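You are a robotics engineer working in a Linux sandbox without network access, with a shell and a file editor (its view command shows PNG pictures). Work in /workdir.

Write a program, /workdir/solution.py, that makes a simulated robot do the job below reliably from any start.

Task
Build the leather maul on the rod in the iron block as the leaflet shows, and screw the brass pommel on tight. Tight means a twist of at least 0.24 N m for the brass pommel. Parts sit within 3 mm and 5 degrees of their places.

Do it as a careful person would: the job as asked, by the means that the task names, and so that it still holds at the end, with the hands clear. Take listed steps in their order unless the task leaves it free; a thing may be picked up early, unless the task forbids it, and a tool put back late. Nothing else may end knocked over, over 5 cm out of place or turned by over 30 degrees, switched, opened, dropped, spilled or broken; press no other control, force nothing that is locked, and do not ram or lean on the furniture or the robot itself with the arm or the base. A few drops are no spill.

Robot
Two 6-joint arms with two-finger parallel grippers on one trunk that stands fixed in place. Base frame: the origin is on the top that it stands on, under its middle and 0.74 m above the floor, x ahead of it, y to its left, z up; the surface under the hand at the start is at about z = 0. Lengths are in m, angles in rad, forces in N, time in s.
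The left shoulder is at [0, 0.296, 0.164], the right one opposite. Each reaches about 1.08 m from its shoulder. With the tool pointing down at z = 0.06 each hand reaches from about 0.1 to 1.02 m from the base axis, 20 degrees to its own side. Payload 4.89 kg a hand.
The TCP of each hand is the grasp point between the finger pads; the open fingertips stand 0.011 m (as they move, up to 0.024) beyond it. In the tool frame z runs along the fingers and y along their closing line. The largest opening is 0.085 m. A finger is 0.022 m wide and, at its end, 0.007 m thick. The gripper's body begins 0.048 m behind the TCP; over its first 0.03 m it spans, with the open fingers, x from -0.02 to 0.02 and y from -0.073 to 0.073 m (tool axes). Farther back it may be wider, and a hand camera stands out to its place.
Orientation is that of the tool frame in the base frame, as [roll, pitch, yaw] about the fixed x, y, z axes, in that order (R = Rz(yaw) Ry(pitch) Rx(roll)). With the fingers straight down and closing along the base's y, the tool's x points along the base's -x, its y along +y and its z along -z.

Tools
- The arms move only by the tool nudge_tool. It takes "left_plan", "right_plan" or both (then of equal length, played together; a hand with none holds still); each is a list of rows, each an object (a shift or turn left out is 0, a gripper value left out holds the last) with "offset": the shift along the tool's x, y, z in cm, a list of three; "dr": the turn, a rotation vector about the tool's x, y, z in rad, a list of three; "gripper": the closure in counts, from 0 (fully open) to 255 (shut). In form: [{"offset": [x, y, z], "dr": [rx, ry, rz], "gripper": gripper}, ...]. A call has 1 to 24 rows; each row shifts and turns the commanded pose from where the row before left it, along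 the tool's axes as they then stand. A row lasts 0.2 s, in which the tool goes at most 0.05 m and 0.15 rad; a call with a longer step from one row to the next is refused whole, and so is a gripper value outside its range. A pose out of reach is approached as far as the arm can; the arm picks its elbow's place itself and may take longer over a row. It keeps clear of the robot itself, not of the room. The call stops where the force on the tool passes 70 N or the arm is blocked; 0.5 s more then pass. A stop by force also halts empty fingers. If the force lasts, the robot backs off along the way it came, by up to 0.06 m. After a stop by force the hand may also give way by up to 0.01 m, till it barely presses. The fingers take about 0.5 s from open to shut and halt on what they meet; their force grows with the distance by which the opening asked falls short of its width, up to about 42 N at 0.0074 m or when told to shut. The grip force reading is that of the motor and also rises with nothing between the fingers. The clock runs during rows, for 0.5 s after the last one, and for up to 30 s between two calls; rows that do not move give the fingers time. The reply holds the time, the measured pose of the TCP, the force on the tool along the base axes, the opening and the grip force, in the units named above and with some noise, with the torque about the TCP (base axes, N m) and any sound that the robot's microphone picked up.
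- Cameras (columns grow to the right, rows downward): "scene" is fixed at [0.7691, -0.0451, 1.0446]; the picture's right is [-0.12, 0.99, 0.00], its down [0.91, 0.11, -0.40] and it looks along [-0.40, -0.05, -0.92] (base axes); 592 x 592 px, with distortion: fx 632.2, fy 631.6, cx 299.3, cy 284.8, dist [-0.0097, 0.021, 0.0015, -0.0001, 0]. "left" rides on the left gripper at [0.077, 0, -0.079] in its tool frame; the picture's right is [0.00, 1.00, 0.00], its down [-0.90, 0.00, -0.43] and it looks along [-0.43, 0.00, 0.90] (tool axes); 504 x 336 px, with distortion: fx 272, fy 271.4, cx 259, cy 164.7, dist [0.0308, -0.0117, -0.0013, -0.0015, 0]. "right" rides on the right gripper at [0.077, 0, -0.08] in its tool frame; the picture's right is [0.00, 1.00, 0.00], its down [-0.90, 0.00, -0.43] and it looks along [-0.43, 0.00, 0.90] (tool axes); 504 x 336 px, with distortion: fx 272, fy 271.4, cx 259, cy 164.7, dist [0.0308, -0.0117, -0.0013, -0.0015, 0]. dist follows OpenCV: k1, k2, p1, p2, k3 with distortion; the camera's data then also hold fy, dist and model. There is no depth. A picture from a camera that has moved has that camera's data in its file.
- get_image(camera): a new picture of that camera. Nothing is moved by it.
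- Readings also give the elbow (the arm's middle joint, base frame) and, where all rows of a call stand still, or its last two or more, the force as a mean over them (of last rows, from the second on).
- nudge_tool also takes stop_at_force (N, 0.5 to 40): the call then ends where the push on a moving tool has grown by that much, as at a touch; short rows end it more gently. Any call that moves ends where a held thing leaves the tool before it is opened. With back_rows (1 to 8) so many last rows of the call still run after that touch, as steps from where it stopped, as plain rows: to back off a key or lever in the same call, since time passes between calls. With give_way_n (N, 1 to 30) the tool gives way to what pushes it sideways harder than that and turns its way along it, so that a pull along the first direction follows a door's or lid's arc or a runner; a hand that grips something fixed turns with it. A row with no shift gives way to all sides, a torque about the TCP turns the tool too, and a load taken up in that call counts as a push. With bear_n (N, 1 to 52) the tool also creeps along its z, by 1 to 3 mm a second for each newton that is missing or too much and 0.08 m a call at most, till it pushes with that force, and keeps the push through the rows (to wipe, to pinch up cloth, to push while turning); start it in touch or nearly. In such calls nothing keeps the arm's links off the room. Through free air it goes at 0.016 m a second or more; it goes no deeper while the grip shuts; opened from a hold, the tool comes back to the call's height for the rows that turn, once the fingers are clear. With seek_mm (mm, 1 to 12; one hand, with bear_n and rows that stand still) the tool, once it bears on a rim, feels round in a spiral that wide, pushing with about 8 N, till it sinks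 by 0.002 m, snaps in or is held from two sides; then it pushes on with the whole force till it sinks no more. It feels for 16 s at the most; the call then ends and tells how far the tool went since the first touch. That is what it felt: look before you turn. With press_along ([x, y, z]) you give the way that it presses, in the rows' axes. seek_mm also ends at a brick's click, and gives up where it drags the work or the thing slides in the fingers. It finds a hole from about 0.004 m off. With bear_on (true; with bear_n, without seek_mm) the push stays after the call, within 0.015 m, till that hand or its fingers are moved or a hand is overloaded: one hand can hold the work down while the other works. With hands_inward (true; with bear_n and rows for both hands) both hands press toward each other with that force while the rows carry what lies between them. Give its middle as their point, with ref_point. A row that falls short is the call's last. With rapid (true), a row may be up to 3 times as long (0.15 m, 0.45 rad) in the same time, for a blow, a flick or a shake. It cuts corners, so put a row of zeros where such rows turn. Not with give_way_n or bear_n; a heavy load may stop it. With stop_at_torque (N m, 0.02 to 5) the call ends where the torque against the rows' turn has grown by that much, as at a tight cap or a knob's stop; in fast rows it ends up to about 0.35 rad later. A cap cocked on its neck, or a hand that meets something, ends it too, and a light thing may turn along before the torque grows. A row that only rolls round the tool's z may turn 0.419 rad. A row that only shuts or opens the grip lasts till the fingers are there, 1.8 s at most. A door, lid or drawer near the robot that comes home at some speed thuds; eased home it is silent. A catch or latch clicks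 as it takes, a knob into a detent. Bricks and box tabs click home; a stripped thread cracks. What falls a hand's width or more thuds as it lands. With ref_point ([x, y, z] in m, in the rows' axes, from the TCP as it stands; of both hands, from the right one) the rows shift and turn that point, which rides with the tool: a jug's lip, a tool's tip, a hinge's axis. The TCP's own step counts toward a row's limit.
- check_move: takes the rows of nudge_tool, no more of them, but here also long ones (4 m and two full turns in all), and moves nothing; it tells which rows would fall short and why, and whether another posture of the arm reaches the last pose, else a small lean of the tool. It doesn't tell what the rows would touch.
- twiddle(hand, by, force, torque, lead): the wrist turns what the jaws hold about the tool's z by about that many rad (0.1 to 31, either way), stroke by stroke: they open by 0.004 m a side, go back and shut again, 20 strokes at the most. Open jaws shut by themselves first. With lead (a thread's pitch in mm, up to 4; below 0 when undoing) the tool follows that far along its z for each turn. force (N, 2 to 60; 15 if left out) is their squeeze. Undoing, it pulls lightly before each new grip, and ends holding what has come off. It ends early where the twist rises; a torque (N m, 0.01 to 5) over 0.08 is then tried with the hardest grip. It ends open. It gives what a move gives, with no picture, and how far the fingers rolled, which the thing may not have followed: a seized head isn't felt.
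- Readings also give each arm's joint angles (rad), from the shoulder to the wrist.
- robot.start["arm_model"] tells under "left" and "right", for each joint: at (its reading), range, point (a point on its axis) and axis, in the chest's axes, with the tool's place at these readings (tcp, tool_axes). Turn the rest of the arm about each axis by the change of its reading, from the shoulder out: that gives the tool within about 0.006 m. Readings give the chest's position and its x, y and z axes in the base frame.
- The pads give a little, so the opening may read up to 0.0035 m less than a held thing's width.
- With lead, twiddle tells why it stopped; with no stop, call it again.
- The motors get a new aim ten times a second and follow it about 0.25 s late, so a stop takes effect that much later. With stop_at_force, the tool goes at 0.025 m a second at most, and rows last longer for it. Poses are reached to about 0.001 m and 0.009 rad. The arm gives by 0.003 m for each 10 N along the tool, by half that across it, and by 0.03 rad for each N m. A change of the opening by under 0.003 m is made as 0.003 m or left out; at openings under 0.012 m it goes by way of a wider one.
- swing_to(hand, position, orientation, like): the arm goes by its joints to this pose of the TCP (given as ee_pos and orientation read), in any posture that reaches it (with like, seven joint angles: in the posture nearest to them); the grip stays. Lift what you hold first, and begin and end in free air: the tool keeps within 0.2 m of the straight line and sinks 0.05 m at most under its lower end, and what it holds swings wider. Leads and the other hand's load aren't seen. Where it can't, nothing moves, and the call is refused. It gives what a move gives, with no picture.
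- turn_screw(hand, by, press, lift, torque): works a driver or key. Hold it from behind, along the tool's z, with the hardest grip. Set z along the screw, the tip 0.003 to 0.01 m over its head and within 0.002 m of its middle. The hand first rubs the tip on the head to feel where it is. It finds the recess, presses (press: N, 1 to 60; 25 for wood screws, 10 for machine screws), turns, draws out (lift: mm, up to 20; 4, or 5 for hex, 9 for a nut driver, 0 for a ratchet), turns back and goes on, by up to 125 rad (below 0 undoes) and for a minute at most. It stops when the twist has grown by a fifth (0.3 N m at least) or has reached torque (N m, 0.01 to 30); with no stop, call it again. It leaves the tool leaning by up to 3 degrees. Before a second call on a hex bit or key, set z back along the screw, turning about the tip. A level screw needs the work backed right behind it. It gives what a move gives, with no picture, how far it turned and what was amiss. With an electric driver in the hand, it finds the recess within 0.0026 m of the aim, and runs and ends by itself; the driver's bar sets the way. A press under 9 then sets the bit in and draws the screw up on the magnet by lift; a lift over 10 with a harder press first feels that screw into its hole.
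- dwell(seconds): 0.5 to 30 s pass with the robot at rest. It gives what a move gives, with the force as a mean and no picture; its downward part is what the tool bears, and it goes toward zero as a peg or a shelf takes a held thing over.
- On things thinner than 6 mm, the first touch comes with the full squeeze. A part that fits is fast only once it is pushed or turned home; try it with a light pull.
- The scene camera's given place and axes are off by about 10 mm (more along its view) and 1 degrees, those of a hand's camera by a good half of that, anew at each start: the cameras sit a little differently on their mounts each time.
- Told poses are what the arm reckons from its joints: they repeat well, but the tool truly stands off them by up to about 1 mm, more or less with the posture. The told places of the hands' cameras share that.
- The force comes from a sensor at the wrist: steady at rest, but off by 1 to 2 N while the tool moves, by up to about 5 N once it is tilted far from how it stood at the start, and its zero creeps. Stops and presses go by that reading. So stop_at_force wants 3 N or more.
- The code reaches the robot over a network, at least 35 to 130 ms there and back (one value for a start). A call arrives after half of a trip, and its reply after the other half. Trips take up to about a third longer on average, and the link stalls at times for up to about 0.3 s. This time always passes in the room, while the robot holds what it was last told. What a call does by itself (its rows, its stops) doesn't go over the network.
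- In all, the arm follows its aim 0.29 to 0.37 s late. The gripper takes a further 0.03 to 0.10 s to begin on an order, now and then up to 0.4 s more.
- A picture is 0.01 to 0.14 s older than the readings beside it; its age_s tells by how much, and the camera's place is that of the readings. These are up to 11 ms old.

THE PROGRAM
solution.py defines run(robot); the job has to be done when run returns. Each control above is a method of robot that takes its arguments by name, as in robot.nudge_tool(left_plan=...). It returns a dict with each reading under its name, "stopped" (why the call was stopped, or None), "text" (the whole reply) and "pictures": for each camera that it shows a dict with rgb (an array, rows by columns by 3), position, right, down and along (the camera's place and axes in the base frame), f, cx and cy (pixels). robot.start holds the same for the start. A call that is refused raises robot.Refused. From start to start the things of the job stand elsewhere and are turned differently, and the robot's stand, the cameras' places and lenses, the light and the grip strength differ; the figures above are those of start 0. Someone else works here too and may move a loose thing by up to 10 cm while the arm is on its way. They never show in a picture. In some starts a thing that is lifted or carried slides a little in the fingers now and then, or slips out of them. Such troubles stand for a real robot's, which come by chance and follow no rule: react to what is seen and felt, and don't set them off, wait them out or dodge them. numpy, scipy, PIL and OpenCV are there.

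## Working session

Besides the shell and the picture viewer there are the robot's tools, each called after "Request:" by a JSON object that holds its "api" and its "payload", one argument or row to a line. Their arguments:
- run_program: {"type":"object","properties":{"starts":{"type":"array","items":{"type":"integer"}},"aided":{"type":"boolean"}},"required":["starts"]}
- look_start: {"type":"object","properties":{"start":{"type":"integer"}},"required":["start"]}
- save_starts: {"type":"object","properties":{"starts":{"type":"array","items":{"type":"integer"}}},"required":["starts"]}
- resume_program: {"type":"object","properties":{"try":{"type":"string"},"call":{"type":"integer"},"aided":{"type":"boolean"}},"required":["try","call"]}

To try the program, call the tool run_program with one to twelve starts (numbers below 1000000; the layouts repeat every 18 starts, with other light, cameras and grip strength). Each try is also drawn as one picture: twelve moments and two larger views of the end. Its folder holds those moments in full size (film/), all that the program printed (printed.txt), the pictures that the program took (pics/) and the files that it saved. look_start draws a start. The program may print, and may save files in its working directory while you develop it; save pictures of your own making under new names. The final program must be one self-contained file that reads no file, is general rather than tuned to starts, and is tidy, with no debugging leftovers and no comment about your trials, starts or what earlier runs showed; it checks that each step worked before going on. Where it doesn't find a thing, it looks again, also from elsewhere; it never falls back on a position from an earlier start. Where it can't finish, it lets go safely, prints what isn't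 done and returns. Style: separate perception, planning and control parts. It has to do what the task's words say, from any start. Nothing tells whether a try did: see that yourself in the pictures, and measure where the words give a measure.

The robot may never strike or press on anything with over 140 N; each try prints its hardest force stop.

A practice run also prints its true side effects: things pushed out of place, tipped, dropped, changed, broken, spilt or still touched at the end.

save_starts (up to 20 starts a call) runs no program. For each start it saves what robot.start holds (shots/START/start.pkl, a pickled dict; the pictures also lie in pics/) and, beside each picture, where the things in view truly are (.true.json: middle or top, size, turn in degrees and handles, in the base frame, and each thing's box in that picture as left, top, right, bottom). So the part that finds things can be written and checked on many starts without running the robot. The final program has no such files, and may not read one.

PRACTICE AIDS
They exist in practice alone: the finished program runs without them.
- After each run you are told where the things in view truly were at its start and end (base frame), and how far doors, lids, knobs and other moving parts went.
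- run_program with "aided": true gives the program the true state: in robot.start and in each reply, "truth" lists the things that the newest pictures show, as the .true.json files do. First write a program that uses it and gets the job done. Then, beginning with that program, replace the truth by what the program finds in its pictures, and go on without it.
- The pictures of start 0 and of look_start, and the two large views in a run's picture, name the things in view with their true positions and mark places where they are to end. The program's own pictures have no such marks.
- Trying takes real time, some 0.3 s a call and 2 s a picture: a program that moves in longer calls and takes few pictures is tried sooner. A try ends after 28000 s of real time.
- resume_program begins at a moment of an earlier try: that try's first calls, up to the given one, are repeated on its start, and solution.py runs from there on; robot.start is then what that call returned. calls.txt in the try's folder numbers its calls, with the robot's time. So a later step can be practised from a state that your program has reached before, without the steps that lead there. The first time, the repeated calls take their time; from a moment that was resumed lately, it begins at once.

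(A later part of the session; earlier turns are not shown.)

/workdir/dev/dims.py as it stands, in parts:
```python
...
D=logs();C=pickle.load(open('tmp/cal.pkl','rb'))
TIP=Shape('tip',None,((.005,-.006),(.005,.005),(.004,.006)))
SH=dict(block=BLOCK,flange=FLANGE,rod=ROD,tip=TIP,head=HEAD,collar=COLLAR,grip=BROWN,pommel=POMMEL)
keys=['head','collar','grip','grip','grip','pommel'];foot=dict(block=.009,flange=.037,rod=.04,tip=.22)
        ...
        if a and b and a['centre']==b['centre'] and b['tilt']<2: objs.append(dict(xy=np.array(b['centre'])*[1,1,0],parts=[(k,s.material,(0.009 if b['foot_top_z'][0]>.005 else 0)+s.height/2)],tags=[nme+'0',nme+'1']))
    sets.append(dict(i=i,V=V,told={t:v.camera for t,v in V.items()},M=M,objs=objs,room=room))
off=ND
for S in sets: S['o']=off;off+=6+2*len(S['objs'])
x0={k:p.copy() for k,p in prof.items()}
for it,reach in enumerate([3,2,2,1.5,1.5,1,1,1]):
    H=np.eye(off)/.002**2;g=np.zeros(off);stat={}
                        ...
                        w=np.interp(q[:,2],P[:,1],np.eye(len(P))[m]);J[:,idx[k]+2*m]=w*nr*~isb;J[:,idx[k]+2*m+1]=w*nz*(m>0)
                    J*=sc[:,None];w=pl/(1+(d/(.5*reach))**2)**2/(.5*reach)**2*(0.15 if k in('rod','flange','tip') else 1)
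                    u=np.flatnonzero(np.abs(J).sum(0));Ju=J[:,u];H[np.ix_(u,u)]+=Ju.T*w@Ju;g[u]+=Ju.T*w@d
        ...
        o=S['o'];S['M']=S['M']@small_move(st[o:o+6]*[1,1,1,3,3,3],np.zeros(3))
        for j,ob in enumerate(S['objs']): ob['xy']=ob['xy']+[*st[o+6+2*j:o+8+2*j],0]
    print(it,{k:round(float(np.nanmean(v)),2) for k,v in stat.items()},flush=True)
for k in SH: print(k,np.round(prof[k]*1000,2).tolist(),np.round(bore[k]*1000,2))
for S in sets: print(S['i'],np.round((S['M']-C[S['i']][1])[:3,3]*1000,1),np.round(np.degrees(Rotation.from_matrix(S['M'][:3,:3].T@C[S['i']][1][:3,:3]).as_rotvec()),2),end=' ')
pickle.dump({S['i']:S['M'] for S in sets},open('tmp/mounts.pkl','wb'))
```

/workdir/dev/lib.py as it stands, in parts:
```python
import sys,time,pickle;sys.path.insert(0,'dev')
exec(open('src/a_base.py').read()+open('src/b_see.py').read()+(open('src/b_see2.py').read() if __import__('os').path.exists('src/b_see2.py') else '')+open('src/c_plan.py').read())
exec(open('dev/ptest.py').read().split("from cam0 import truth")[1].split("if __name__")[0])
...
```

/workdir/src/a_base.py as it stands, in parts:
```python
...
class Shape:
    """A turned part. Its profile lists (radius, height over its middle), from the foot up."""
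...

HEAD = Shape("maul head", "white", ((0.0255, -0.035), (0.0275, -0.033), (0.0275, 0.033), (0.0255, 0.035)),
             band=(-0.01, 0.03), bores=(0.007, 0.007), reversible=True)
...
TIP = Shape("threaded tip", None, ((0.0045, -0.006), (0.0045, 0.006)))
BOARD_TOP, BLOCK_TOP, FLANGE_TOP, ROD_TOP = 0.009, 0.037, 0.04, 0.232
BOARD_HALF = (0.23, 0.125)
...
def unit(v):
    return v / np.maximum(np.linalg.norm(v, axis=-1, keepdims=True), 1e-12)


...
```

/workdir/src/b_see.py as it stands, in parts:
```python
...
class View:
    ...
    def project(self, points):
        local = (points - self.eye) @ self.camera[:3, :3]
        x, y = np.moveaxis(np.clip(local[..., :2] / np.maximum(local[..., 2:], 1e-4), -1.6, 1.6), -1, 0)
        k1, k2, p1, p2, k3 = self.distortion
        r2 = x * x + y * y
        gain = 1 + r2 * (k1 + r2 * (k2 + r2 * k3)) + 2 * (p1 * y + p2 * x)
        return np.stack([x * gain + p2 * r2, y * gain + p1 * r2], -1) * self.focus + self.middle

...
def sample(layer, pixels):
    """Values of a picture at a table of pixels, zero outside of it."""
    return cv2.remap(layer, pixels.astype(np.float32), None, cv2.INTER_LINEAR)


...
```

```bash
cd /workdir && python - <<'E'
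s=open('src/a_base.py').read()
a=s.index('HEAD = Shape');b=s.index('BOARD_TOP, BLOCK_TOP')
s=s[:a]+'''HEAD = Shape("maul head", "white", ((0.025, -0.035), (0.028, -0.032), (0.028, 0.032), (0.025, 0.035)),
             band=(-0.01, 0.03), bores=(0.0064, 0.0064), reversible=True)
COLLAR = Shape("brass collar", "brass", ((0.021, -0.007), (0.021, 0.0016), (0.016, 0.007)),
               band=(-0.007, 0.001), bores=(0.0066, 0.0066))
BROWN = Shape("brown grip", "brown", ((0.0159, -0.016), (0.0159, 0.016)),
              band=(-0.008, 0.016), bores=(0.0064, 0.0064), reversible=True)
BLACK = replace(BROWN, name="black grip", material="black")
GREEN = replace(BROWN, name="green grip", material="green")
POMMEL = Shape("brass pommel", "brass", ((0.0162, -0.0125), (0.017, -0.0115), (0.017, 0.003), (0.0152, 0.0065),
                                         (0.0115, 0.0093), (0.0065, 0.0113), (0.001, 0.0125)),
               band=(-0.0125, 0.002), bores=(0.005, 0))
LEAFLET_ORDER = (HEAD, COLLAR, BROWN, BLACK, GREEN, POMMEL)

BLOCK = Shape("iron block", "black", ((0.06, -0.014), (0.06, 0.014)))
FLANGE = Shape("flange", None, ((0.025, -0.0015), (0.025, 0.0015)))
ROD = Shape("rod", None, ((0.006, -0.09), (0.006, 0.09)))
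TIP = Shape("threaded tip", None, ((0.005, -0.006), (0.005, 0.005), (0.004, 0.006)))
'''+s[b:]
open('src/a_base.py','w').write(s)
s=open('dev/dims.py').read()
s=s.replace("TIP=Shape('tip',None,((.005,-.006),(.005,.005),(.004,.006)))\n","MM=pickle.load(open('tmp/mounts.pkl','rb'))\n").replace("M=M,objs","M=MM[i],bias=0.,dz=0.,objs")
s=s.replace("off+=6+2*len(S['objs'])","off+=7+2*len(S['objs'])")
s=s.replace("J*=sc[:,None];","""J*=sc[:,None];px=v.project(e.points);ac=unit(v.project(e.points+1e-4*e.normals)-px);pr=sample(v.image,px[:,None]+(d[:,None]+[-1.5,1.5])[...,None]*ac[:,None]).mean(-1);pol=(pr[:,0]-pr[:,1])/(pr.sum(1)+1);J[:,o+6+2*len(S['objs'])]=pol*1000;d=d-pol*1000*S['bias'];""")
s=s.replace("        for j,ob in enumerate(S['objs']): ob['xy']","        S['bias']+=st[o+6+2*len(S['objs'])]\n        for j,ob in enumerate(S['objs']): ob['xy']")
s=s.replace("[3,2,2,1.5,1.5,1,1,1]","[3,2,2,1.5,1.5,1,1,1,1,1,1,1,1,1]").replace("    print(it,","    if it%4==1: print(it,")
s=s.replace("for S in sets: print(S['i'],np.round((S['M']-C[S['i']][1])[:3,3]*1000,1),np.round(np.degrees(Rotation.from_matrix(S['M'][:3,:3].T@C[S['i']][1][:3,:3]).as_rotvec()),2),end=' ')","for S in sets: print(S['i'],np.round((S['M']-MM[S['i']])[:3,3]*1000,1),'bias',round(S['bias']*1000,2),end=' ')")
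open('dev/dims.py','w').write(s)
E
python dev/dims.py
```

```text
1 {'block': 0.66, 'flange': 0.76, 'rod': 0.66, 'tip': 0.55, 'head': 0.57, 'collar': 0.56, 'grip': 0.63, 'pommel': 0.49}
5 {'block': 0.67, 'flange': 0.79, 'rod': 0.67, 'tip': 0.6, 'head': 0.57, 'collar': 0.57, 'grip': 0.64, 'pommel': 0.61}
9 {'block': 0.67, 'flange': 0.79, 'rod': 0.67, 'tip': 0.6, 'head': 0.57, 'collar': 0.57, 'grip': 0.64, 'pommel': 0.63}
13 {'block': 0.66, 'flange': 0.8, 'rod': 0.67, 'tip': 0.61, 'head': 0.57, 'collar': 0.57, 'grip': 0.64, 'pommel': 0.63}
block [[59.41, -14.0], [59.71, 12.56]] [0. 0.]
flange [[22.98, -1.5], [24.74, 0.94]] [0. 0.]
rod [[5.85, -90.0], [5.99, 88.12]] [0. 0.]
tip [[5.79, -6.0], [4.2, 4.74], [3.77, 5.27]] [0. 0.]
head [[24.01, -35.0], [27.94, -32.12], [27.96, 31.63], [24.99, 34.71]] [6.4  6.77]
collar [[21.13, -7.0], [20.89, 1.66], [15.9, 6.73]] [6.6 7.2]
grip [[15.81, -16.0], [15.87, 15.54]] [6.4  6.59]
pommel [[16.06, -12.5], [16.5, -11.35], [16.9, 3.48], [14.61, 8.15], [11.23, 10.5], [6.5, 11.3], [1.0, 12.5]] [5. 0.]
0 [ 0.1 -0.   0.2] bias -0.02 1 [0.  0.1 0.3] bias 0.17 2 [ 0.  -0.   0.1] bias -0.01 3 [-0.1 -0.   0.3] bias 0.25 4 [0.1 0.1 0.4] bias 0.14 5 [-0.2 -0.4  0.4] bias 0.28 7 [-0.1 -0.4  1. ] bias 0.61 9 [-0.1 -0.1  0.5] bias 0.23 10 [-0.1  0.1  0.3] bias 0.29 11 [-0.1 -0.3  1.2] bias 0.7 12 [ 0.  -0.1  0.1] bias -0.01 14 [-0.   0.1  0.4] bias 0.59 16 [-0.1  0.   0.3] bias 0.34 17 [-0.1 -0.   0.2] bias 0.05 
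```

```bash
cd /workdir && ls -la . src dev tmp && cat src/a_base.py
```

```text
.:
total 68
drwxr-xr-x  9 agent agent  4096 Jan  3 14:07 .
drwxr-xr-x 22 root  root   4096 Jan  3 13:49 ..
drwxr-xr-x  2 agent agent  4096 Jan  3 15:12 dev
drwxr-xr-x  2 agent agent  4096 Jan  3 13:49 pics
drwxr-xr-x 22 agent agent  4096 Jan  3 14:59 runs
drwxr-xr-x 20 agent agent  4096 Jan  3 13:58 shots
-rw-r--r--  1 agent agent 29693 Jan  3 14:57 solution.py
drwxr-xr-x  2 agent agent  4096 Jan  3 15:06 src
drwxr-xr-x  3 agent agent  4096 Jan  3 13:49 start0
drwxr-xr-x  2 agent agent  4096 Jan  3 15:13 tmp

dev:
total 72
drwxr-xr-x 2 agent agent 4096 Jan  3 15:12 .
drwxr-xr-x 9 agent agent 4096 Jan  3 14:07 ..
-rw-r--r-- 1 agent agent 2202 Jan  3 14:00 base.py
-rw-r--r-- 1 agent agent  998 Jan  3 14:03 cam0.py
-rw-r--r-- 1 agent agent  566 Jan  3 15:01 data.py
-rw-r--r-- 1 agent agent 4210 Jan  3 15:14 dims.py
-rw-r--r-- 1 agent agent 1707 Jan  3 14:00 e1.py
-rw-r--r-- 1 agent agent  876 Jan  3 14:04 e2.py
-rw-r--r-- 1 agent agent 2305 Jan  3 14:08 e3.py
-rw-r--r-- 1 agent agent  958 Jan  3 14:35 e3b.py
-rw-r--r-- 1 agent agent 1937 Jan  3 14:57 g1.py
-rw-r--r-- 1 agent agent 2188 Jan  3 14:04 kin0.py
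-rw-r--r-- 1 agent agent 1380 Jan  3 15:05 lib.py
-rw-r--r-- 1 agent agent  573 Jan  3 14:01 mont.py
-rw-r--r-- 1 agent agent 2159 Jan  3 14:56 ptest.py
-rw-r--r-- 1 agent agent 5015 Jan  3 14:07 study.py

src:
total 64
drwxr-xr-x 2 agent agent  4096 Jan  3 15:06 .
drwxr-xr-x 9 agent agent  4096 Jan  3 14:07 ..
-rw-r--r-- 1 agent agent  9653 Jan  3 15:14 a_base.py
-rw-r--r-- 1 agent agent 13133 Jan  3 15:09 b_see.py
-rw-r--r-- 1 agent agent  6610 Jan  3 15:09 b_see2.py
-rw-r--r-- 1 agent agent 14048 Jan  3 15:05 c_plan.py
-rw-r--r-- 1 agent agent  3987 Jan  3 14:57 d_arm.py

tmp:
total 14520
drwxr-xr-x 2 agent agent    4096 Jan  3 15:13 .
drwxr-xr-x 9 agent agent    4096 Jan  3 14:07 ..
-rw-r--r-- 1 agent agent 1449045 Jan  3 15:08 a.png
-rw-r--r-- 1 agent agent 4098508 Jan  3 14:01 b.png
-rw-r--r-- 1 agent agent    8438 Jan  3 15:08 cal.pkl
-rw-r--r-- 1 agent agent    2048 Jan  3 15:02 col.py
-rw-r--r-- 1 agent agent    1727 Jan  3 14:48 lay.py
-rw-r--r-- 1 agent agent 3177730 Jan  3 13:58 m0.png
-rw-r--r-- 1 agent agent 2949940 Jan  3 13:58 m1.png
-rw-r--r-- 1 agent agent 3122715 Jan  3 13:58 m2.png
-rw-r--r-- 1 agent agent    2390 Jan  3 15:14 mounts.pkl
-rw-r--r-- 1 agent agent    9031 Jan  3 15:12 poses.pkl
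-rw-r--r-- 1 agent agent     438 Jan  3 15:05 t1.py
-rw-r--r-- 1 agent agent    1313 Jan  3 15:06 t2.py
-rw-r--r-- 1 agent agent    1059 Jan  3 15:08 t3.py
-rw-r--r-- 1 agent agent    1137 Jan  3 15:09 t4.py
"""Build the leather maul: thread head, collar and grips on the rod, then screw the pommel on.

The file has four parts: shapes and geometry, perception, planning, control.
Lengths are in metres and angles in radians, in the base frame unless said otherwise.
"""
from copy import copy
from dataclasses import dataclass, field, replace
from itertools import product

import cv2
import numpy as np
from scipy.spatial.transform import Rotation

# ======================================================================================
# Shapes and geometry
# ======================================================================================

UP = np.array([0.0, 0.0, 1.0])


@dataclass(frozen=True)
class Shape:
    """A turned part. Its profile lists (radius, height over its middle), from the foot up."""
    name: str
    material: str
    profile: tuple
    band: tuple = None          # the heights between which the pads should touch it
    bores: tuple = (0, 0)       # radius of the hole in its foot and in its top
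    reversible: bool = False

    @property
    def radius(self):
        return max(r for r, _ in self.profile)

    @property
    def height(self):
        return self.profile[-1][1] - self.profile[0][1]


HEAD = Shape("maul head", "white", ((0.025, -0.035), (0.028, -0.032), (0.028, 0.032), (0.025, 0.035)),
             band=(-0.01, 0.03), bores=(0.0064, 0.0064), reversible=True)
COLLAR = Shape("brass collar", "brass", ((0.021, -0.007), (0.021, 0.0016), (0.016, 0.007)),
               band=(-0.007, 0.001), bores=(0.0066, 0.0066))
BROWN = Shape("brown grip", "brown", ((0.0159, -0.016), (0.0159, 0.016)),
              band=(-0.008, 0.016), bores=(0.0064, 0.0064), reversible=True)
BLACK = replace(BROWN, name="black grip", material="black")
GREEN = replace(BROWN, name="green grip", material="green")
POMMEL = Shape("brass pommel", "brass", ((0.0162, -0.0125), (0.017, -0.0115), (0.017, 0.003), (0.0152, 0.0065),
                                         (0.0115, 0.0093), (0.0065, 0.0113), (0.001, 0.0125)),
               band=(-0.0125, 0.002), bores=(0.005, 0))
LEAFLET_ORDER = (HEAD, COLLAR, BROWN, BLACK, GREEN, POMMEL)

BLOCK = Shape("iron block", "black", ((0.06, -0.014), (0.06, 0.014)))
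FLANGE = Shape("flange", None, ((0.025, -0.0015), (0.025, 0.0015)))
ROD = Shape("rod", None, ((0.006, -0.09), (0.006, 0.09)))
TIP = Shape("threaded tip", None, ((0.005, -0.006), (0.005, 0.005), (0.004, 0.006)))
BOARD_TOP, BLOCK_TOP, FLANGE_TOP, ROD_TOP = 0.009, 0.037, 0.04, 0.232
BOARD_HALF = (0.23, 0.125)
LEAFLET_HALF_WIDTH, LEAFLET_LEAN, LEAFLET_TOP = 0.21, 0.141, 0.265


@dataclass
class Body:
    """A part at a place: its middle, and the direction from its foot to its top."""
    shape: Shape
    centre: np.ndarray
    axis: np.ndarray

    def moved(self, transform):
        return Body(self.shape, apply(transform, self.centre), transform[:3, :3] @ self.axis)

    def reversed(self):
        return Body(self.shape, self.centre, -self.axis)

    def at(self, height):
        return self.centre + height * self.axis

    def gap(self, points):
        """Distance of points from the cylinder round the part."""
        offset = points - self.centre
        height = offset @ self.axis
        radius = np.sqrt(np.maximum(np.sum(offset ** 2, -1) - height ** 2, 0))
        return outside(np.stack([radius - self.shape.radius, np.abs(height) - self.shape.height / 2], -1))


@dataclass
class Room:
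    """What is known of the table. The board's and the leaflet's x axes run along their long edges."""
    rod: np.ndarray = None
    board: np.ndarray = None
    leaflet: np.ndarray = None
    loose: dict = field(default_factory=dict)
    threaded: list = field(default_factory=list)

    def on_rod(self, shape, foot):
        return Body(shape, self.rod + (foot + shape.height / 2) * UP, UP)

    def seat(self, shape):
        """The part in its final place."""
        below = LEAFLET_ORDER[:LEAFLET_ORDER.index(shape)]
        return self.on_rod(shape, FLANGE_TOP + sum(s.height for s in below))

    def stand(self):
        """The block, the rod and what is on it."""
        feet = (BLOCK, BOARD_TOP), (FLANGE, BLOCK_TOP), (ROD, FLANGE_TOP), (TIP, ROD_TOP - TIP.height)
        return [self.on_rod(*pair) for pair in feet] + [self.seat(shape) for shape in self.threaded]

    def ground(self, spots):
        """The height of what a part would rest on at these spots."""
        on_board = np.all(np.abs(apply(np.linalg.inv(self.board), spots)[..., :2]) < BOARD_HALF, -1)
        on_block = np.linalg.norm((spots - self.rod)[..., :2], axis=-1) < BLOCK.radius
        return np.where(on_block, BLOCK_TOP, on_board * BOARD_TOP)

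    def floor_gap(self, points):
        """Distance of points from the table and the board."""
        local = apply(np.linalg.inv(self.board), points)
        return np.minimum(points[..., 2], outside(np.abs(local) - [*BOARD_HALF, BOARD_TOP]))

    def leaflet_gap(self, points):
        """Distance of points from the leaflet, taken as a solid wedge."""
        along, back, up = np.moveaxis(apply(np.linalg.inv(self.leaflet), points), -1, 0)
        length = np.hypot(LEAFLET_LEAN, LEAFLET_TOP)
        front = (up * LEAFLET_LEAN - back * LEAFLET_TOP) / length
        slope = (up * LEAFLET_TOP + back * LEAFLET_LEAN) / length
        face = np.maximum(front, back - LEAFLET_LEAN * 1.2)
        return outside(np.stack([np.abs(along) - LEAFLET_HALF_WIDTH, face, slope - length], -1))

    def standing_gap(self, points, without=None):
        """Distance of points from all that stands on the table."""
        bodies = self.stand() + [b for shape, b in self.loose.items() if shape is not without]
        return np.min([self.leaflet_gap(points)] + [b.gap(points) for b in bodies], axis=0)


def outside(excess):
    """Signed distance from a box, given by how much a point exceeds each of its bounds."""
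    return np.linalg.norm(np.maximum(excess, 0), axis=-1) + np.minimum(excess.max(-1), 0)


def unit(v):
    return v / np.maximum(np.linalg.norm(v, axis=-1, keepdims=True), 1e-12)


def heading(angle):
    """The level unit vector at this angle from the x axis."""
    return np.stack([np.cos(angle), np.sin(angle), np.zeros_like(angle)], -1)


def frame(axis, square_to=UP):
    """Axes whose z is the given axis and whose y is also square to the other vector, where that tells."""
    y = np.cross(square_to, axis)
    y = unit(y if np.linalg.norm(y) > 1e-3 else np.cross(axis, np.roll(square_to, 1)))
    return np.column_stack([np.cross(y, axis), y, axis])


def angle_between(a, b):
    return np.arccos(np.clip(np.sum(a * b, -1), -1.0, 1.0))


def wrap(angle):
    return (angle + np.pi) % (2 * np.pi) - np.pi


def rotation(vector):
    return Rotation.from_rotvec(vector).as_matrix()


def pose(axes, position):
    """One 4 x 4 transform, or a stack of them."""
    out = np.zeros(np.broadcast_shapes(np.shape(axes)[:-2], np.shape(position)[:-1]) + (4, 4))
    out[..., :3, :3], out[..., :3, 3], out[..., 3, 3] = axes, position, 1.0
    return out


def apply(transform, points):
    return points @ transform[:3, :3].T + transform[:3, 3]


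def shifted(transform, offset):
    return pose(transform[..., :3, :3], transform[..., :3, 3] + offset)


def straight(start, end, step=0.03, turn=0.12):
    """Poses along the straight way from start to end, without the start."""
    spin = Rotation.from_matrix(start[:3, :3].T @ end[:3, :3]).as_rotvec()
    shift = end[:3, 3] - start[:3, 3]
    count = max(1, int(np.ceil(max(np.linalg.norm(shift) / step, np.linalg.norm(spin) / turn))))
    share = np.arange(1, count + 1)[:, None] / count
    return pose(start[:3, :3] @ rotation(share * spin), start[:3, 3] + share * shift)


def tool_axes(azimuth, lean):
    """Tool axes with the fingers down, then leaned towards the azimuth, which lowers the camera."""
    azimuth, lean = np.broadcast_arrays(np.asarray(azimuth, float), np.asarray(lean, float))
    ahead, sin, cos = heading(azimuth), np.sin(lean)[..., None], np.cos(lean)[..., None]
    x, z = -cos * ahead - sin * UP, sin * ahead - cos * UP
    return np.stack([x, np.cross(z, x), z], -1)


FINGER_HALF_WIDTH, FINGER_THICKNESS = 0.011, 0.007
FULL_OPENING = 0.085
CAMERA = np.array([0.077, 0.0, -0.079])


def fingertip(opening):
    """How far the fingertips stand beyond the TCP: they swing on links of 57 mm."""
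    return 0.024 - 0.057 + np.sqrt(0.057 ** 2 - (opening / 2 - 0.0055) ** 2)


def lattice(xs, ys, zs):
    return np.array([(x, y, z) for x in xs for y in ys for z in zs])


def hand_spheres(opening):
    """Middles and radii of spheres that cover the gripper and its camera, in the tool frame."""
    tip, gap, back = fingertip(opening), opening / 2, opening / 2 + FINGER_THICKNESS
    links = np.vstack([lattice([0], [-y, y], [z]) for y, z in ((gap / 2 + 0.034, -0.045), (0.054, -0.07))])
    groups = (
        (lattice([-FINGER_HALF_WIDTH, 0, FINGER_HALF_WIDTH], [-back, -gap, gap, back], [tip, tip - 0.013]), 0.0),
        (lattice([0], [-gap - 0.009, gap + 0.009], [tip - 0.024]), 0.012),
        (lattice([0], [-gap - 0.013, gap + 0.013], [tip - 0.042]), 0.016),
        (links, 0.022),
        (lattice([0], [-0.02, 0, 0.02], [-0.069, -0.09]), 0.022),
        (np.array([[0.081, 0, -0.1], [0.055, 0, -0.11]]), 0.022),
        (lattice([-0.043], [-0.008, 0.008], [-0.093, -0.11]), 0.014),
    )
    return np.vstack([p for p, _ in groups]), np.concatenate([[r] * len(p) for p, r in groups])


def carried(tools, points):
    """Where points of the tool frame are, for each of several tool poses."""
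    return points @ np.swapaxes(tools[..., :3, :3], -1, -2) + tools[..., None, :3, 3]
```

```bash
cd /workdir && cat src/b_see.py src/b_see2.py
```

```text
# ======================================================================================
# Perception
# ======================================================================================

# Colours as (log red/green, log blue/green, log brightness) under white light: mean and spread.
COLOURS = (
    ("mat", (-0.19, -0.14, -0.35), (0.035, 0.04, 0.35)),
    ("wood", (0.165, -0.31, -0.05), (0.03, 0.05, 0.25)),
    ("wood", (0.19, -0.37, -0.6), (0.04, 0.07, 0.3)),
    ("white", (0.02, -0.08, 0.15), (0.035, 0.05, 0.25)),
    ("white", (0.06, -0.17, -0.15), (0.035, 0.05, 0.25)),
    ("black", (0.01, -0.02, -1.3), (0.05, 0.07, 0.45)),
    ("black", (0.08, -0.15, -2.0), (0.08, 0.12, 0.45)),
    ("brown", (0.47, -0.48, -1.1), (0.08, 0.12, 0.6)),
    ("green", (-0.51, -0.42, -0.9), (0.12, 0.13, 0.7)),
    ("brass", (0.24, -0.97, -0.7), (0.13, 0.22, 0.6)),
    ("brass", (0.12, -0.6, 0.1), (0.06, 0.14, 0.25)),
)


def log_colours(rgb):
    red, green, blue = np.moveaxis(np.log(cv2.GaussianBlur(rgb.astype(np.float32), (0, 0), 0.8) + 4), -1, 0)
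    return np.dstack([red - green, blue - green, green])


def light_of(rgb):
    """A camera's colour cast and exposure: the shift at which it shows most of both mat and wood."""
    colours = log_colours(rgb)[::2, ::2].reshape(-1, 3)
    counts = np.histogram2d(*colours[:, :2].T, bins=200, range=[[-1, 1], [-1, 1]])[0]
    counts = cv2.GaussianBlur(counts, (0, 0), 1.5)
    mat, wood = np.array(COLOURS[0][1]), np.array(COLOURS[1][1])
    casts = lattice(*[np.arange(-0.25, 0.25, 0.01)] * 2, [0])
    shown = [counts[tuple((100 * (casts + c)[:, :2] + 100).astype(int).T)] for c in (mat, wood)]
    cast = casts[np.argmax(shown[0] * shown[1] * np.exp(-np.sum((casts / 0.12) ** 2, 1)))]
    likeness = np.linalg.norm((colours - cast - mat)[:, :2], axis=1)
    return np.median(colours[likeness <= likeness.min() + 0.04], axis=0) - mat - [0, 0, 0.05]


def material_maps(rgb, light):
    """For each material, how likely each pixel is to show it."""
    colours, maps = log_colours(rgb) - light.astype(np.float32), {}
    for name, mean, spread in COLOURS:
        distance = np.sum(((colours - np.float32(mean)) / np.float32(spread)) ** 2, -1)
        maps[name] = maps.get(name, 0) + (1 + distance / 8) ** -5.5 / np.float32(np.prod(spread))
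    total = sum(maps.values()) + 0.5
    maps["table"] = maps["mat"] + maps["wood"]
    return {name: density / total for name, density in maps.items()}


class View:
    """A picture with its camera, the materials that it shows, and what of it the fingers hide."""

    def __init__(self, picture, light, mount=np.eye(4), tool=None, opening=None):
        axes = np.column_stack([picture["right"], picture["down"], picture["along"]])
        self.camera = pose(Rotation.from_matrix(axes).as_matrix(), picture["position"]) @ mount
        self.focus = np.array([picture["f"], picture.get("fy", picture["f"])])
        self.middle = np.array([picture["cx"], picture["cy"]])
        self.distortion = picture.get("dist", np.zeros(5))
        self.image = cv2.GaussianBlur(picture["rgb"].astype(np.float32), (0, 0), 0.6)
        self.maps = material_maps(picture["rgb"], light)
        self.tool = tool
        self.clear = np.zeros(self.image.shape[:2], np.float32)
        self.clear[2:-2, 2:-2] = 1
        if opening is not None:
            points, radii = hand_spheres(opening)
            for point, radius in zip(apply(tool, points), radii):
                depth = (point - self.eye) @ self.camera[:3, 2]
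                if depth > 0.02:
                    size = int(self.focus[0] * max(radius, 0.007) / depth)
                    cv2.circle(self.clear, self.project(point).astype(int).tolist(), size, 0, -1)

    @property
    def eye(self):
        return self.camera[:3, 3]

    def project(self, points):
        local = (points - self.eye) @ self.camera[:3, :3]
        x, y = np.moveaxis(np.clip(local[..., :2] / np.maximum(local[..., 2:], 1e-4), -1.6, 1.6), -1, 0)
        k1, k2, p1, p2, k3 = self.distortion
        r2 = x * x + y * y
        gain = 1 + r2 * (k1 + r2 * (k2 + r2 * k3)) + 2 * (p1 * y + p2 * x)
        return np.stack([x * gain + p2 * r2, y * gain + p1 * r2], -1) * self.focus + self.middle

    def without(self, things):
        """This view, less what known things cover. Each thing is given by points on its outline."""
        view = copy(self)
        view.clear = self.clear.copy()
        for points in things:
            ahead = points[(points - self.eye) @ self.camera[:3, 2] > 0.01]
            if len(ahead) > 2:
                cv2.fillConvexPoly(view.clear, cv2.convexHull(self.project(ahead).round().astype(np.int32)), 0)
        return view

    def seen_from(self, origin):
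        """This view, with its camera given in the frame of that pose."""
        view = copy(self)
        view.camera = np.linalg.inv(origin) @ self.camera
        return view


def sample(layer, pixels):
    """Values of a picture at a table of pixels, zero outside of it."""
    return cv2.remap(layer, pixels.astype(np.float32), None, cv2.INTER_LINEAR)


@dataclass
class Edges:
    """Points on a thing's visible edges, each with the direction across the edge and the line of sight."""
    points: np.ndarray
    normals: np.ndarray
    outer: np.ndarray           # whether the point is on the outline
    material: str


def edges_from(points, tangents, outer, centre, eye, material):
    normals = unit(np.cross(tangents, points - eye))
    normals *= np.where(np.sum(normals * (points - centre), -1, keepdims=True) < 0, -1, 1)
    return Edges(points, normals, outer, material)


def body_edges(body, eye):
    """Outline, creases and bores of a part, as seen from the eye."""
    axes, profile = frame(body.axis), np.array(body.shape.profile)
    x, y, z = (eye - body.centre) @ axes
    distance, bearing = np.hypot(x, y), np.arctan2(y, x)
    slopes = np.diff(profile, axis=0)
    faces = np.vstack([[0, -1], unit(slopes[:, ::-1] * [1, -1]), [0, 1]])
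    spacing, found = max(body.shape.radius / 8, 0.001), []

    def ring(radius, height, keep, outer):
        turns = bearing + np.linspace(0, 2 * np.pi, int(2 * np.pi * radius / spacing) + 6, endpoint=False)
        toward = np.column_stack([distance * np.cos(turns - bearing) - radius, np.full(len(turns), z - height)])
        chosen = keep(toward)
        found.append((radius * heading(turns[chosen]) + height * UP, heading(turns[chosen] + np.pi / 2), outer))

    for (radius, height), below, above in zip(profile, faces, faces[1:]):
        ring(radius, height, lambda toward: (toward @ below > 0) != (toward @ above > 0), True)
        if below @ above < 0.85:
            ring(radius, height, lambda toward: np.minimum(unit(toward) @ below, unit(toward) @ above) > 0.15, False)
    for radius, end in zip(body.shape.bores, (0, -1)):
        if radius:
            ring(radius, profile[end, 1], lambda toward: unit(toward) @ faces[end] > 0.3, False)
    for start, slope, face in zip(profile, slopes, faces[1:]):
        grazing = (start[0] - face[1] * (z - start[1]) / face[0]) / max(distance, 1e-6)
        count = int(np.linalg.norm(slope) / spacing) + 1
        line = start + (np.arange(count)[:, None] + 0.5) / count * slope
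        for turn in bearing + np.arccos(grazing) * np.array([-1, 1]) if abs(grazing) < 1 else ():
            plane = np.array([heading(turn), UP])
            found.append((line @ plane, np.tile(slope @ plane, (count, 1)), True))
    points, tangents = (np.vstack([f[k] for f in found]) @ axes.T for k in (0, 1))
    outer = np.concatenate([np.full(len(f[0]), f[2]) for f in found])
    return edges_from(points + body.centre, tangents, outer, body.centre, eye, body.shape.material)


def panel_edges(corners, eye, material):
    """Outline of a flat four-cornered thing."""
    sides = np.roll(corners, -1, axis=0) - corners
    points = (corners[:, None] + np.linspace(0.03, 0.97, 30)[:, None] * sides[:, None]).reshape(-1, 3)
    return edges_from(points, np.repeat(sides, 30, axis=0), np.ones(len(points), bool), corners.mean(0), eye, material)


def search_edges(view, edges, reach):
    """Look across each edge in the picture. Returns by how many pixels it is off, and how plain it is."""
    pixels = view.project(edges.points)
    across = unit(view.project(edges.points + 1e-4 * edges.normals) - pixels)
    steps = np.arange(-np.ceil(1.5 * reach) - 3, np.ceil(1.5 * reach) + 3.1, 0.5)
    lines = pixels[:, None] + steps[:, None] * across[:, None]
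    colours, clear = sample(view.image, lines), sample(view.clear, lines)
    change = np.linalg.norm(colours[:, 7:-5] - colours[:, 5:-7], axis=-1)
    strength = change / np.sqrt(colours[:, 6:-6].mean(-1) + 10)
    plain = strength / (strength + 0.5) * (np.minimum(clear[:, 12:], clear[:, :-12]) > 0.99)
    if edges.material:
        inside = sample(view.maps[edges.material], lines)
        leaving = np.clip(inside[:, 1:-11] - inside[:, 11:-1], 0, 1)
        plain *= np.where(edges.outer[:, None], 0.3 + 0.7 * leaving, 0.7)
    peak = (change[:, 1:-1] >= change[:, :-2]) & (change[:, 1:-1] > change[:, 2:])
    best = np.argmax(peak * plain[:, 1:-1] * np.exp(-0.5 * (steps[7:-7] / reach) ** 2), axis=1)
    rows = np.arange(len(best))
    before, at, after = (change[rows, best + k] for k in range(3))
    offsets = steps[7:-7][best] + 0.25 * np.clip((after - before) / (2 * at - before - after + 1e-6), -1, 1)
    return offsets, peak[rows, best] * plain[rows, best + 1], clear[:, len(steps) // 2] > 0.99


def small_move(change, centre):
    """The transform that shifts by the first three values and turns round the centre by the last three."""
    turn = rotation(change[3:])
    return pose(turn, centre + change[:3] - turn @ centre)


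@dataclass
class Fit:
    transform: np.ndarray       # moves the thing to where the pictures show it
    mount: np.ndarray           # corrects the camera
    support: float              # mean plainness of the edges that agree
    evidence: float             # edges that agree, less those that are missing


def fit_edges(edges_at, centre, views, freedom, reaches, mount_freedom=None):
    """Move a thing, and if asked the camera on its mount, until its edges lie on those in the pictures.

    edges_at(transform, eye) lists its edges. The freedoms are the spreads of three shifts and three turns.
    """
    spread = np.maximum(np.concatenate([freedom, np.zeros(6) if mount_freedom is None else mount_freedom]), 1e-7)
    state, cameras = np.zeros(12), [view.camera for view in views]
    for reach in (*reaches, None):
        transform, mount = small_move(state[:6], centre), small_move(state[6:], np.zeros(3))
        found = []
        for view, camera in zip(views, cameras):
            view.camera = camera @ mount
            for edges in edges_at(transform, view.eye):
                sight = edges.points - view.eye
                local = edges.normals @ view.camera[:3, :3]
                moved = view.project(edges.points + 1e-4 * edges.normals) - view.project(edges.points)
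                slopes = np.hstack([edges.normals, np.cross(edges.points - centre - state[:3], edges.normals),
                                    -local, np.cross(local, sight @ view.camera[:3, :3])])
                found.append((slopes * np.linalg.norm(moved, axis=1, keepdims=True) * 1e4,
                              *search_edges(view, edges, reach or 1.0)))
            view.camera = camera
        slopes, offsets, plain, seen = (np.concatenate(column) for column in zip(*found))
        if reach is None:
            agreement = (plain * np.exp(-0.5 * (offsets / 0.7) ** 2))[seen]
            return Fit(transform, mount, agreement.sum() / max(seen.sum(), 20), np.sum(agreement - 0.2))
        normal, pull = np.diag(spread ** -2), -state * spread ** -2
        step = np.zeros(12)
        for _ in range(3):
            weights = plain / (1 + ((offsets - slopes @ step) / (0.5 * reach)) ** 2) ** 2 / (0.5 * reach) ** 2
            step = np.linalg.solve(normal + slopes.T * weights @ slopes, pull + slopes.T * weights @ offsets)
        state += step


def fit_bodies(bodies, views, freedom, reaches, **options):
    def edges_at(transform, eye):
        return [body_edges(body.moved(transform), eye) for body in bodies]

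    return fit_edges(edges_at, bodies[0].centre, views, freedom, reaches, **options)


def shares(views, points, *materials):
    """For each row of points, what share of them shows each of the materials."""
    shown, seen = 0, 0.1
    for view in views:
        pixels = view.project(points)
        clear = sample(view.clear, pixels)
        shown += np.array([(clear * sample(view.maps[material], pixels)).mean(1) for material in materials])
        seen += clear.mean(1)
    return shown / seen


def contrast(views, inner, inner_material, outer, outer_material):
    """For each row of points, how well the inner ones show the one material and the outer ones the other."""
    right, wrong = shares(views, inner, inner_material, outer_material)
    stray, around = shares(views, outer, inner_material, outer_material)
    return (right - wrong + around - stray) / 2


def table_grid(centre, half, spacing):
    steps = np.arange(-half, half + 1e-9, spacing)
    return lattice(centre[0] + steps, centre[1] + steps, [0.0])


def find_block(view):
    """Where the picture shows a dark disc with wood round it, or None."""
    circle = heading(np.arange(16) * np.pi / 8)
    spots = table_grid([0.55, 0.0], 0.6, 0.008)
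    disc = np.vstack([r * circle + BLOCK_TOP * UP for r in (0.038, 0.053)])
    rim = np.vstack([r * circle + BOARD_TOP * UP for r in (0.08, 0.1)])
    scores = contrast([view], spots[:, None] + disc, "black", spots[:, None] + rim, "wood")
    return spots[np.argmax(scores)] if scores.max() > 0.55 else None


def calibrate(views, room):
    """Find the rod, and the camera's true place on its mount, from pictures of the stand. None if they disagree."""
    rod, correction = room.rod, np.eye(4)
    for count, reaches in ((1, (10, 8, 6, 4, 2)), (None, (4, 3, 2, 1.5, 1, 1))):
        bodies = replace(room, rod=rod).stand()[:count]
        fit = fit_bodies(bodies, views, [0.01, 0.01, 0, 0, 0, 0], reaches, mount_freedom=[0.007] * 3 + [0.012] * 3)
        rod, correction = apply(fit.transform, rod), correction @ fit.mount
        for view in views:
            view.camera = view.camera @ fit.mount
    return (rod, correction) if fit.support > 0.2 else None


def fit_panel(views, places, corners, material):
    """Of these rough places of a flat thing, the one where its outline fits best, made exact. None if none fits."""
    def fitted(place):
        def edges_at(transform, eye):
            return [panel_edges(apply(transform @ place, corners), eye, material)]

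        fit = fit_edges(edges_at, place[:3, 3], views, [0.02, 0.02, 0, 0, 0, 0.1], (12, 10, 8, 6, 4, 2, 1.5))
        return fit.support, fit.transform @ place

    support, place = max(map(fitted, places), key=lambda pair: pair[0])
    return place if support > 0.2 else None


BOARD_CORNERS = np.array([[1, 1, 0], [1, -1, 0], [-1, -1, 0], [-1, 1, 0]]) * [*BOARD_HALF, 0] + BOARD_TOP * UP
LEAFLET_CORNERS = (np.array([[1, 0, 0], [-1, 0, 0], [-1, 1, 1], [1, 1, 1]])
                   * [LEAFLET_HALF_WIDTH, LEAFLET_LEAN, LEAFLET_TOP])


def placements(spots, yaws):
    return pose(rotation(yaws[:, None] * UP), spots[:, None]).reshape(-1, 4, 4)


def find_board(views, rod):
    places = placements(table_grid(rod, 0.03, 0.015), np.radians(np.arange(0, 180, 3)))
    outline = panel_edges(BOARD_CORNERS, UP, None).points[::4]
    inside, around = (carried(places, outline * [scale, scale, 1]) for scale in (0.9, 1.12))
    return fit_panel(views, [places[np.argmax(contrast(views, inside, "wood", around, "mat"))]], BOARD_CORNERS, "wood")


def find_leaflet(views, rod):
    """The leaflet's place: a white, leaning sheet that faces the stand, with its foot on the mat."""
    backs = rotation(np.radians(np.arange(0, 360, 6))[:, None] * UP)
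    feet = lattice(np.arange(-0.3, 0.31, 0.03), np.arange(0.1, 0.35, 0.015), [0.0])
    places = pose(backs[:, None], rod + feet @ np.swapaxes(backs, 1, 2)).reshape(-1, 4, 4)
    top = np.array([0.0, LEAFLET_LEAN, LEAFLET_TOP])
    along = lattice(np.linspace(-0.19, 0.19, 8), [0], [0])
    face = np.vstack([along + 0.05 * top, along + 0.4 * top])
    front = np.vstack([along - [0, 0.012, 0], lattice([-0.235, 0.235], [-0.01, 0.02], [0])])
    scores = contrast(views, carried(places, face), "white", carried(places, front), "mat")
    best_by_side = [side[np.argmax(scores[side])] for side in np.split(np.arange(len(places)), 10)]
    return fit_panel(views, places[best_by_side], LEAFLET_CORNERS, "white")


def for_part(views, room, shape):
    """The views, less the fixed things that could hide this part or be taken for it."""
    fixed = [body for body in room.stand() if body.shape is not BLOCK or shape.material == BLOCK.material]
    return [view.without([panel_edges(apply(room.leaflet, LEAFLET_CORNERS), view.eye, None).points]
                         + [body_edges(body, view.eye).points for body in fixed]) for view in views]


def colour_match(views, room, shape, axis, spots):
    """The part's middles when it rests on these spots, and how well the colours agree with each."""
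    upright = abs(axis[2])
    rest = upright * shape.height / 2 + np.sqrt(1 - upright ** 2) * shape.radius
    centres = spots + (room.ground(spots) + rest)[:, None] * UP
    circle = heading(np.arange(8) * np.pi / 4)
    inside = np.vstack([0.8 * shape.radius * circle + h * shape.height * UP for h in (-0.35, 0.35)]) @ frame(axis).T
    around = (shape.radius + shape.height / 2 + 0.008) * circle
    return centres, contrast(views, centres[:, None] + inside, shape.material, centres[:, None] + around, "table")


def fit_part(views, body, reaches=(4, 2.5, 1.5, 1, 1)):
    fit = fit_bodies([body], views, [0.006] * 3 + [0.25] * 3, reaches)
    return body.moved(fit.transform), fit


def pose_part(views, room, shape, spot):
    """How the part rests near this spot: upright, tipped over the board's edge, on its side or upside down."""
    level = heading(np.radians(np.arange(0, 180 if shape.reversible else 360, 30)))
    tipped = unit(UP + 0.35 * np.vstack([room.board[:3, :2].T, -room.board[:3, :2].T]))
    fits = []
    for axis in (UP, *tipped, *level) + (() if shape.reversible else (-UP,)):
        centres, scores = colour_match(views, room, shape, axis, table_grid(spot, 0.018, 0.003))
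        fits.append(fit_part(views, Body(shape, centres[np.argmax(scores)], axis)))
    body, fit = max(fits, key=lambda pair: pair[1].evidence)
    return (body.reversed() if shape.reversible and body.axis[2] < 0 else body), fit


def likely_spots(views, room, shape, centre, half):
    """Up to three separate spots within that range whose colours could be the part's, the best first."""
    spots = table_grid(centre, half, 0.01)
    scores, found = colour_match(views, room, shape, UP, spots)[1], []
    while scores.max() > 0.3 and len(found) < 3:
        found.append(spots[np.argmax(scores)])
        scores[np.linalg.norm(spots - found[-1], axis=1) < 0.045] = 0
    return found


def find_part(views, room, shape, centre, half):
    """The part, if the views show it within that range of the centre."""
    views = for_part(views, room, shape)
    twins = [s for s in LEAFLET_ORDER if s.material == shape.material and s not in (shape, *room.threaded)]
    for spot in likely_spots(views, room, shape, centre, half):
        body, fit = pose_part(views, room, shape, spot)
        if fit.support > 0.25 and all(pose_part(views, room, twin, spot)[1].support < fit.support for twin in twins):
            return body
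    return None
```

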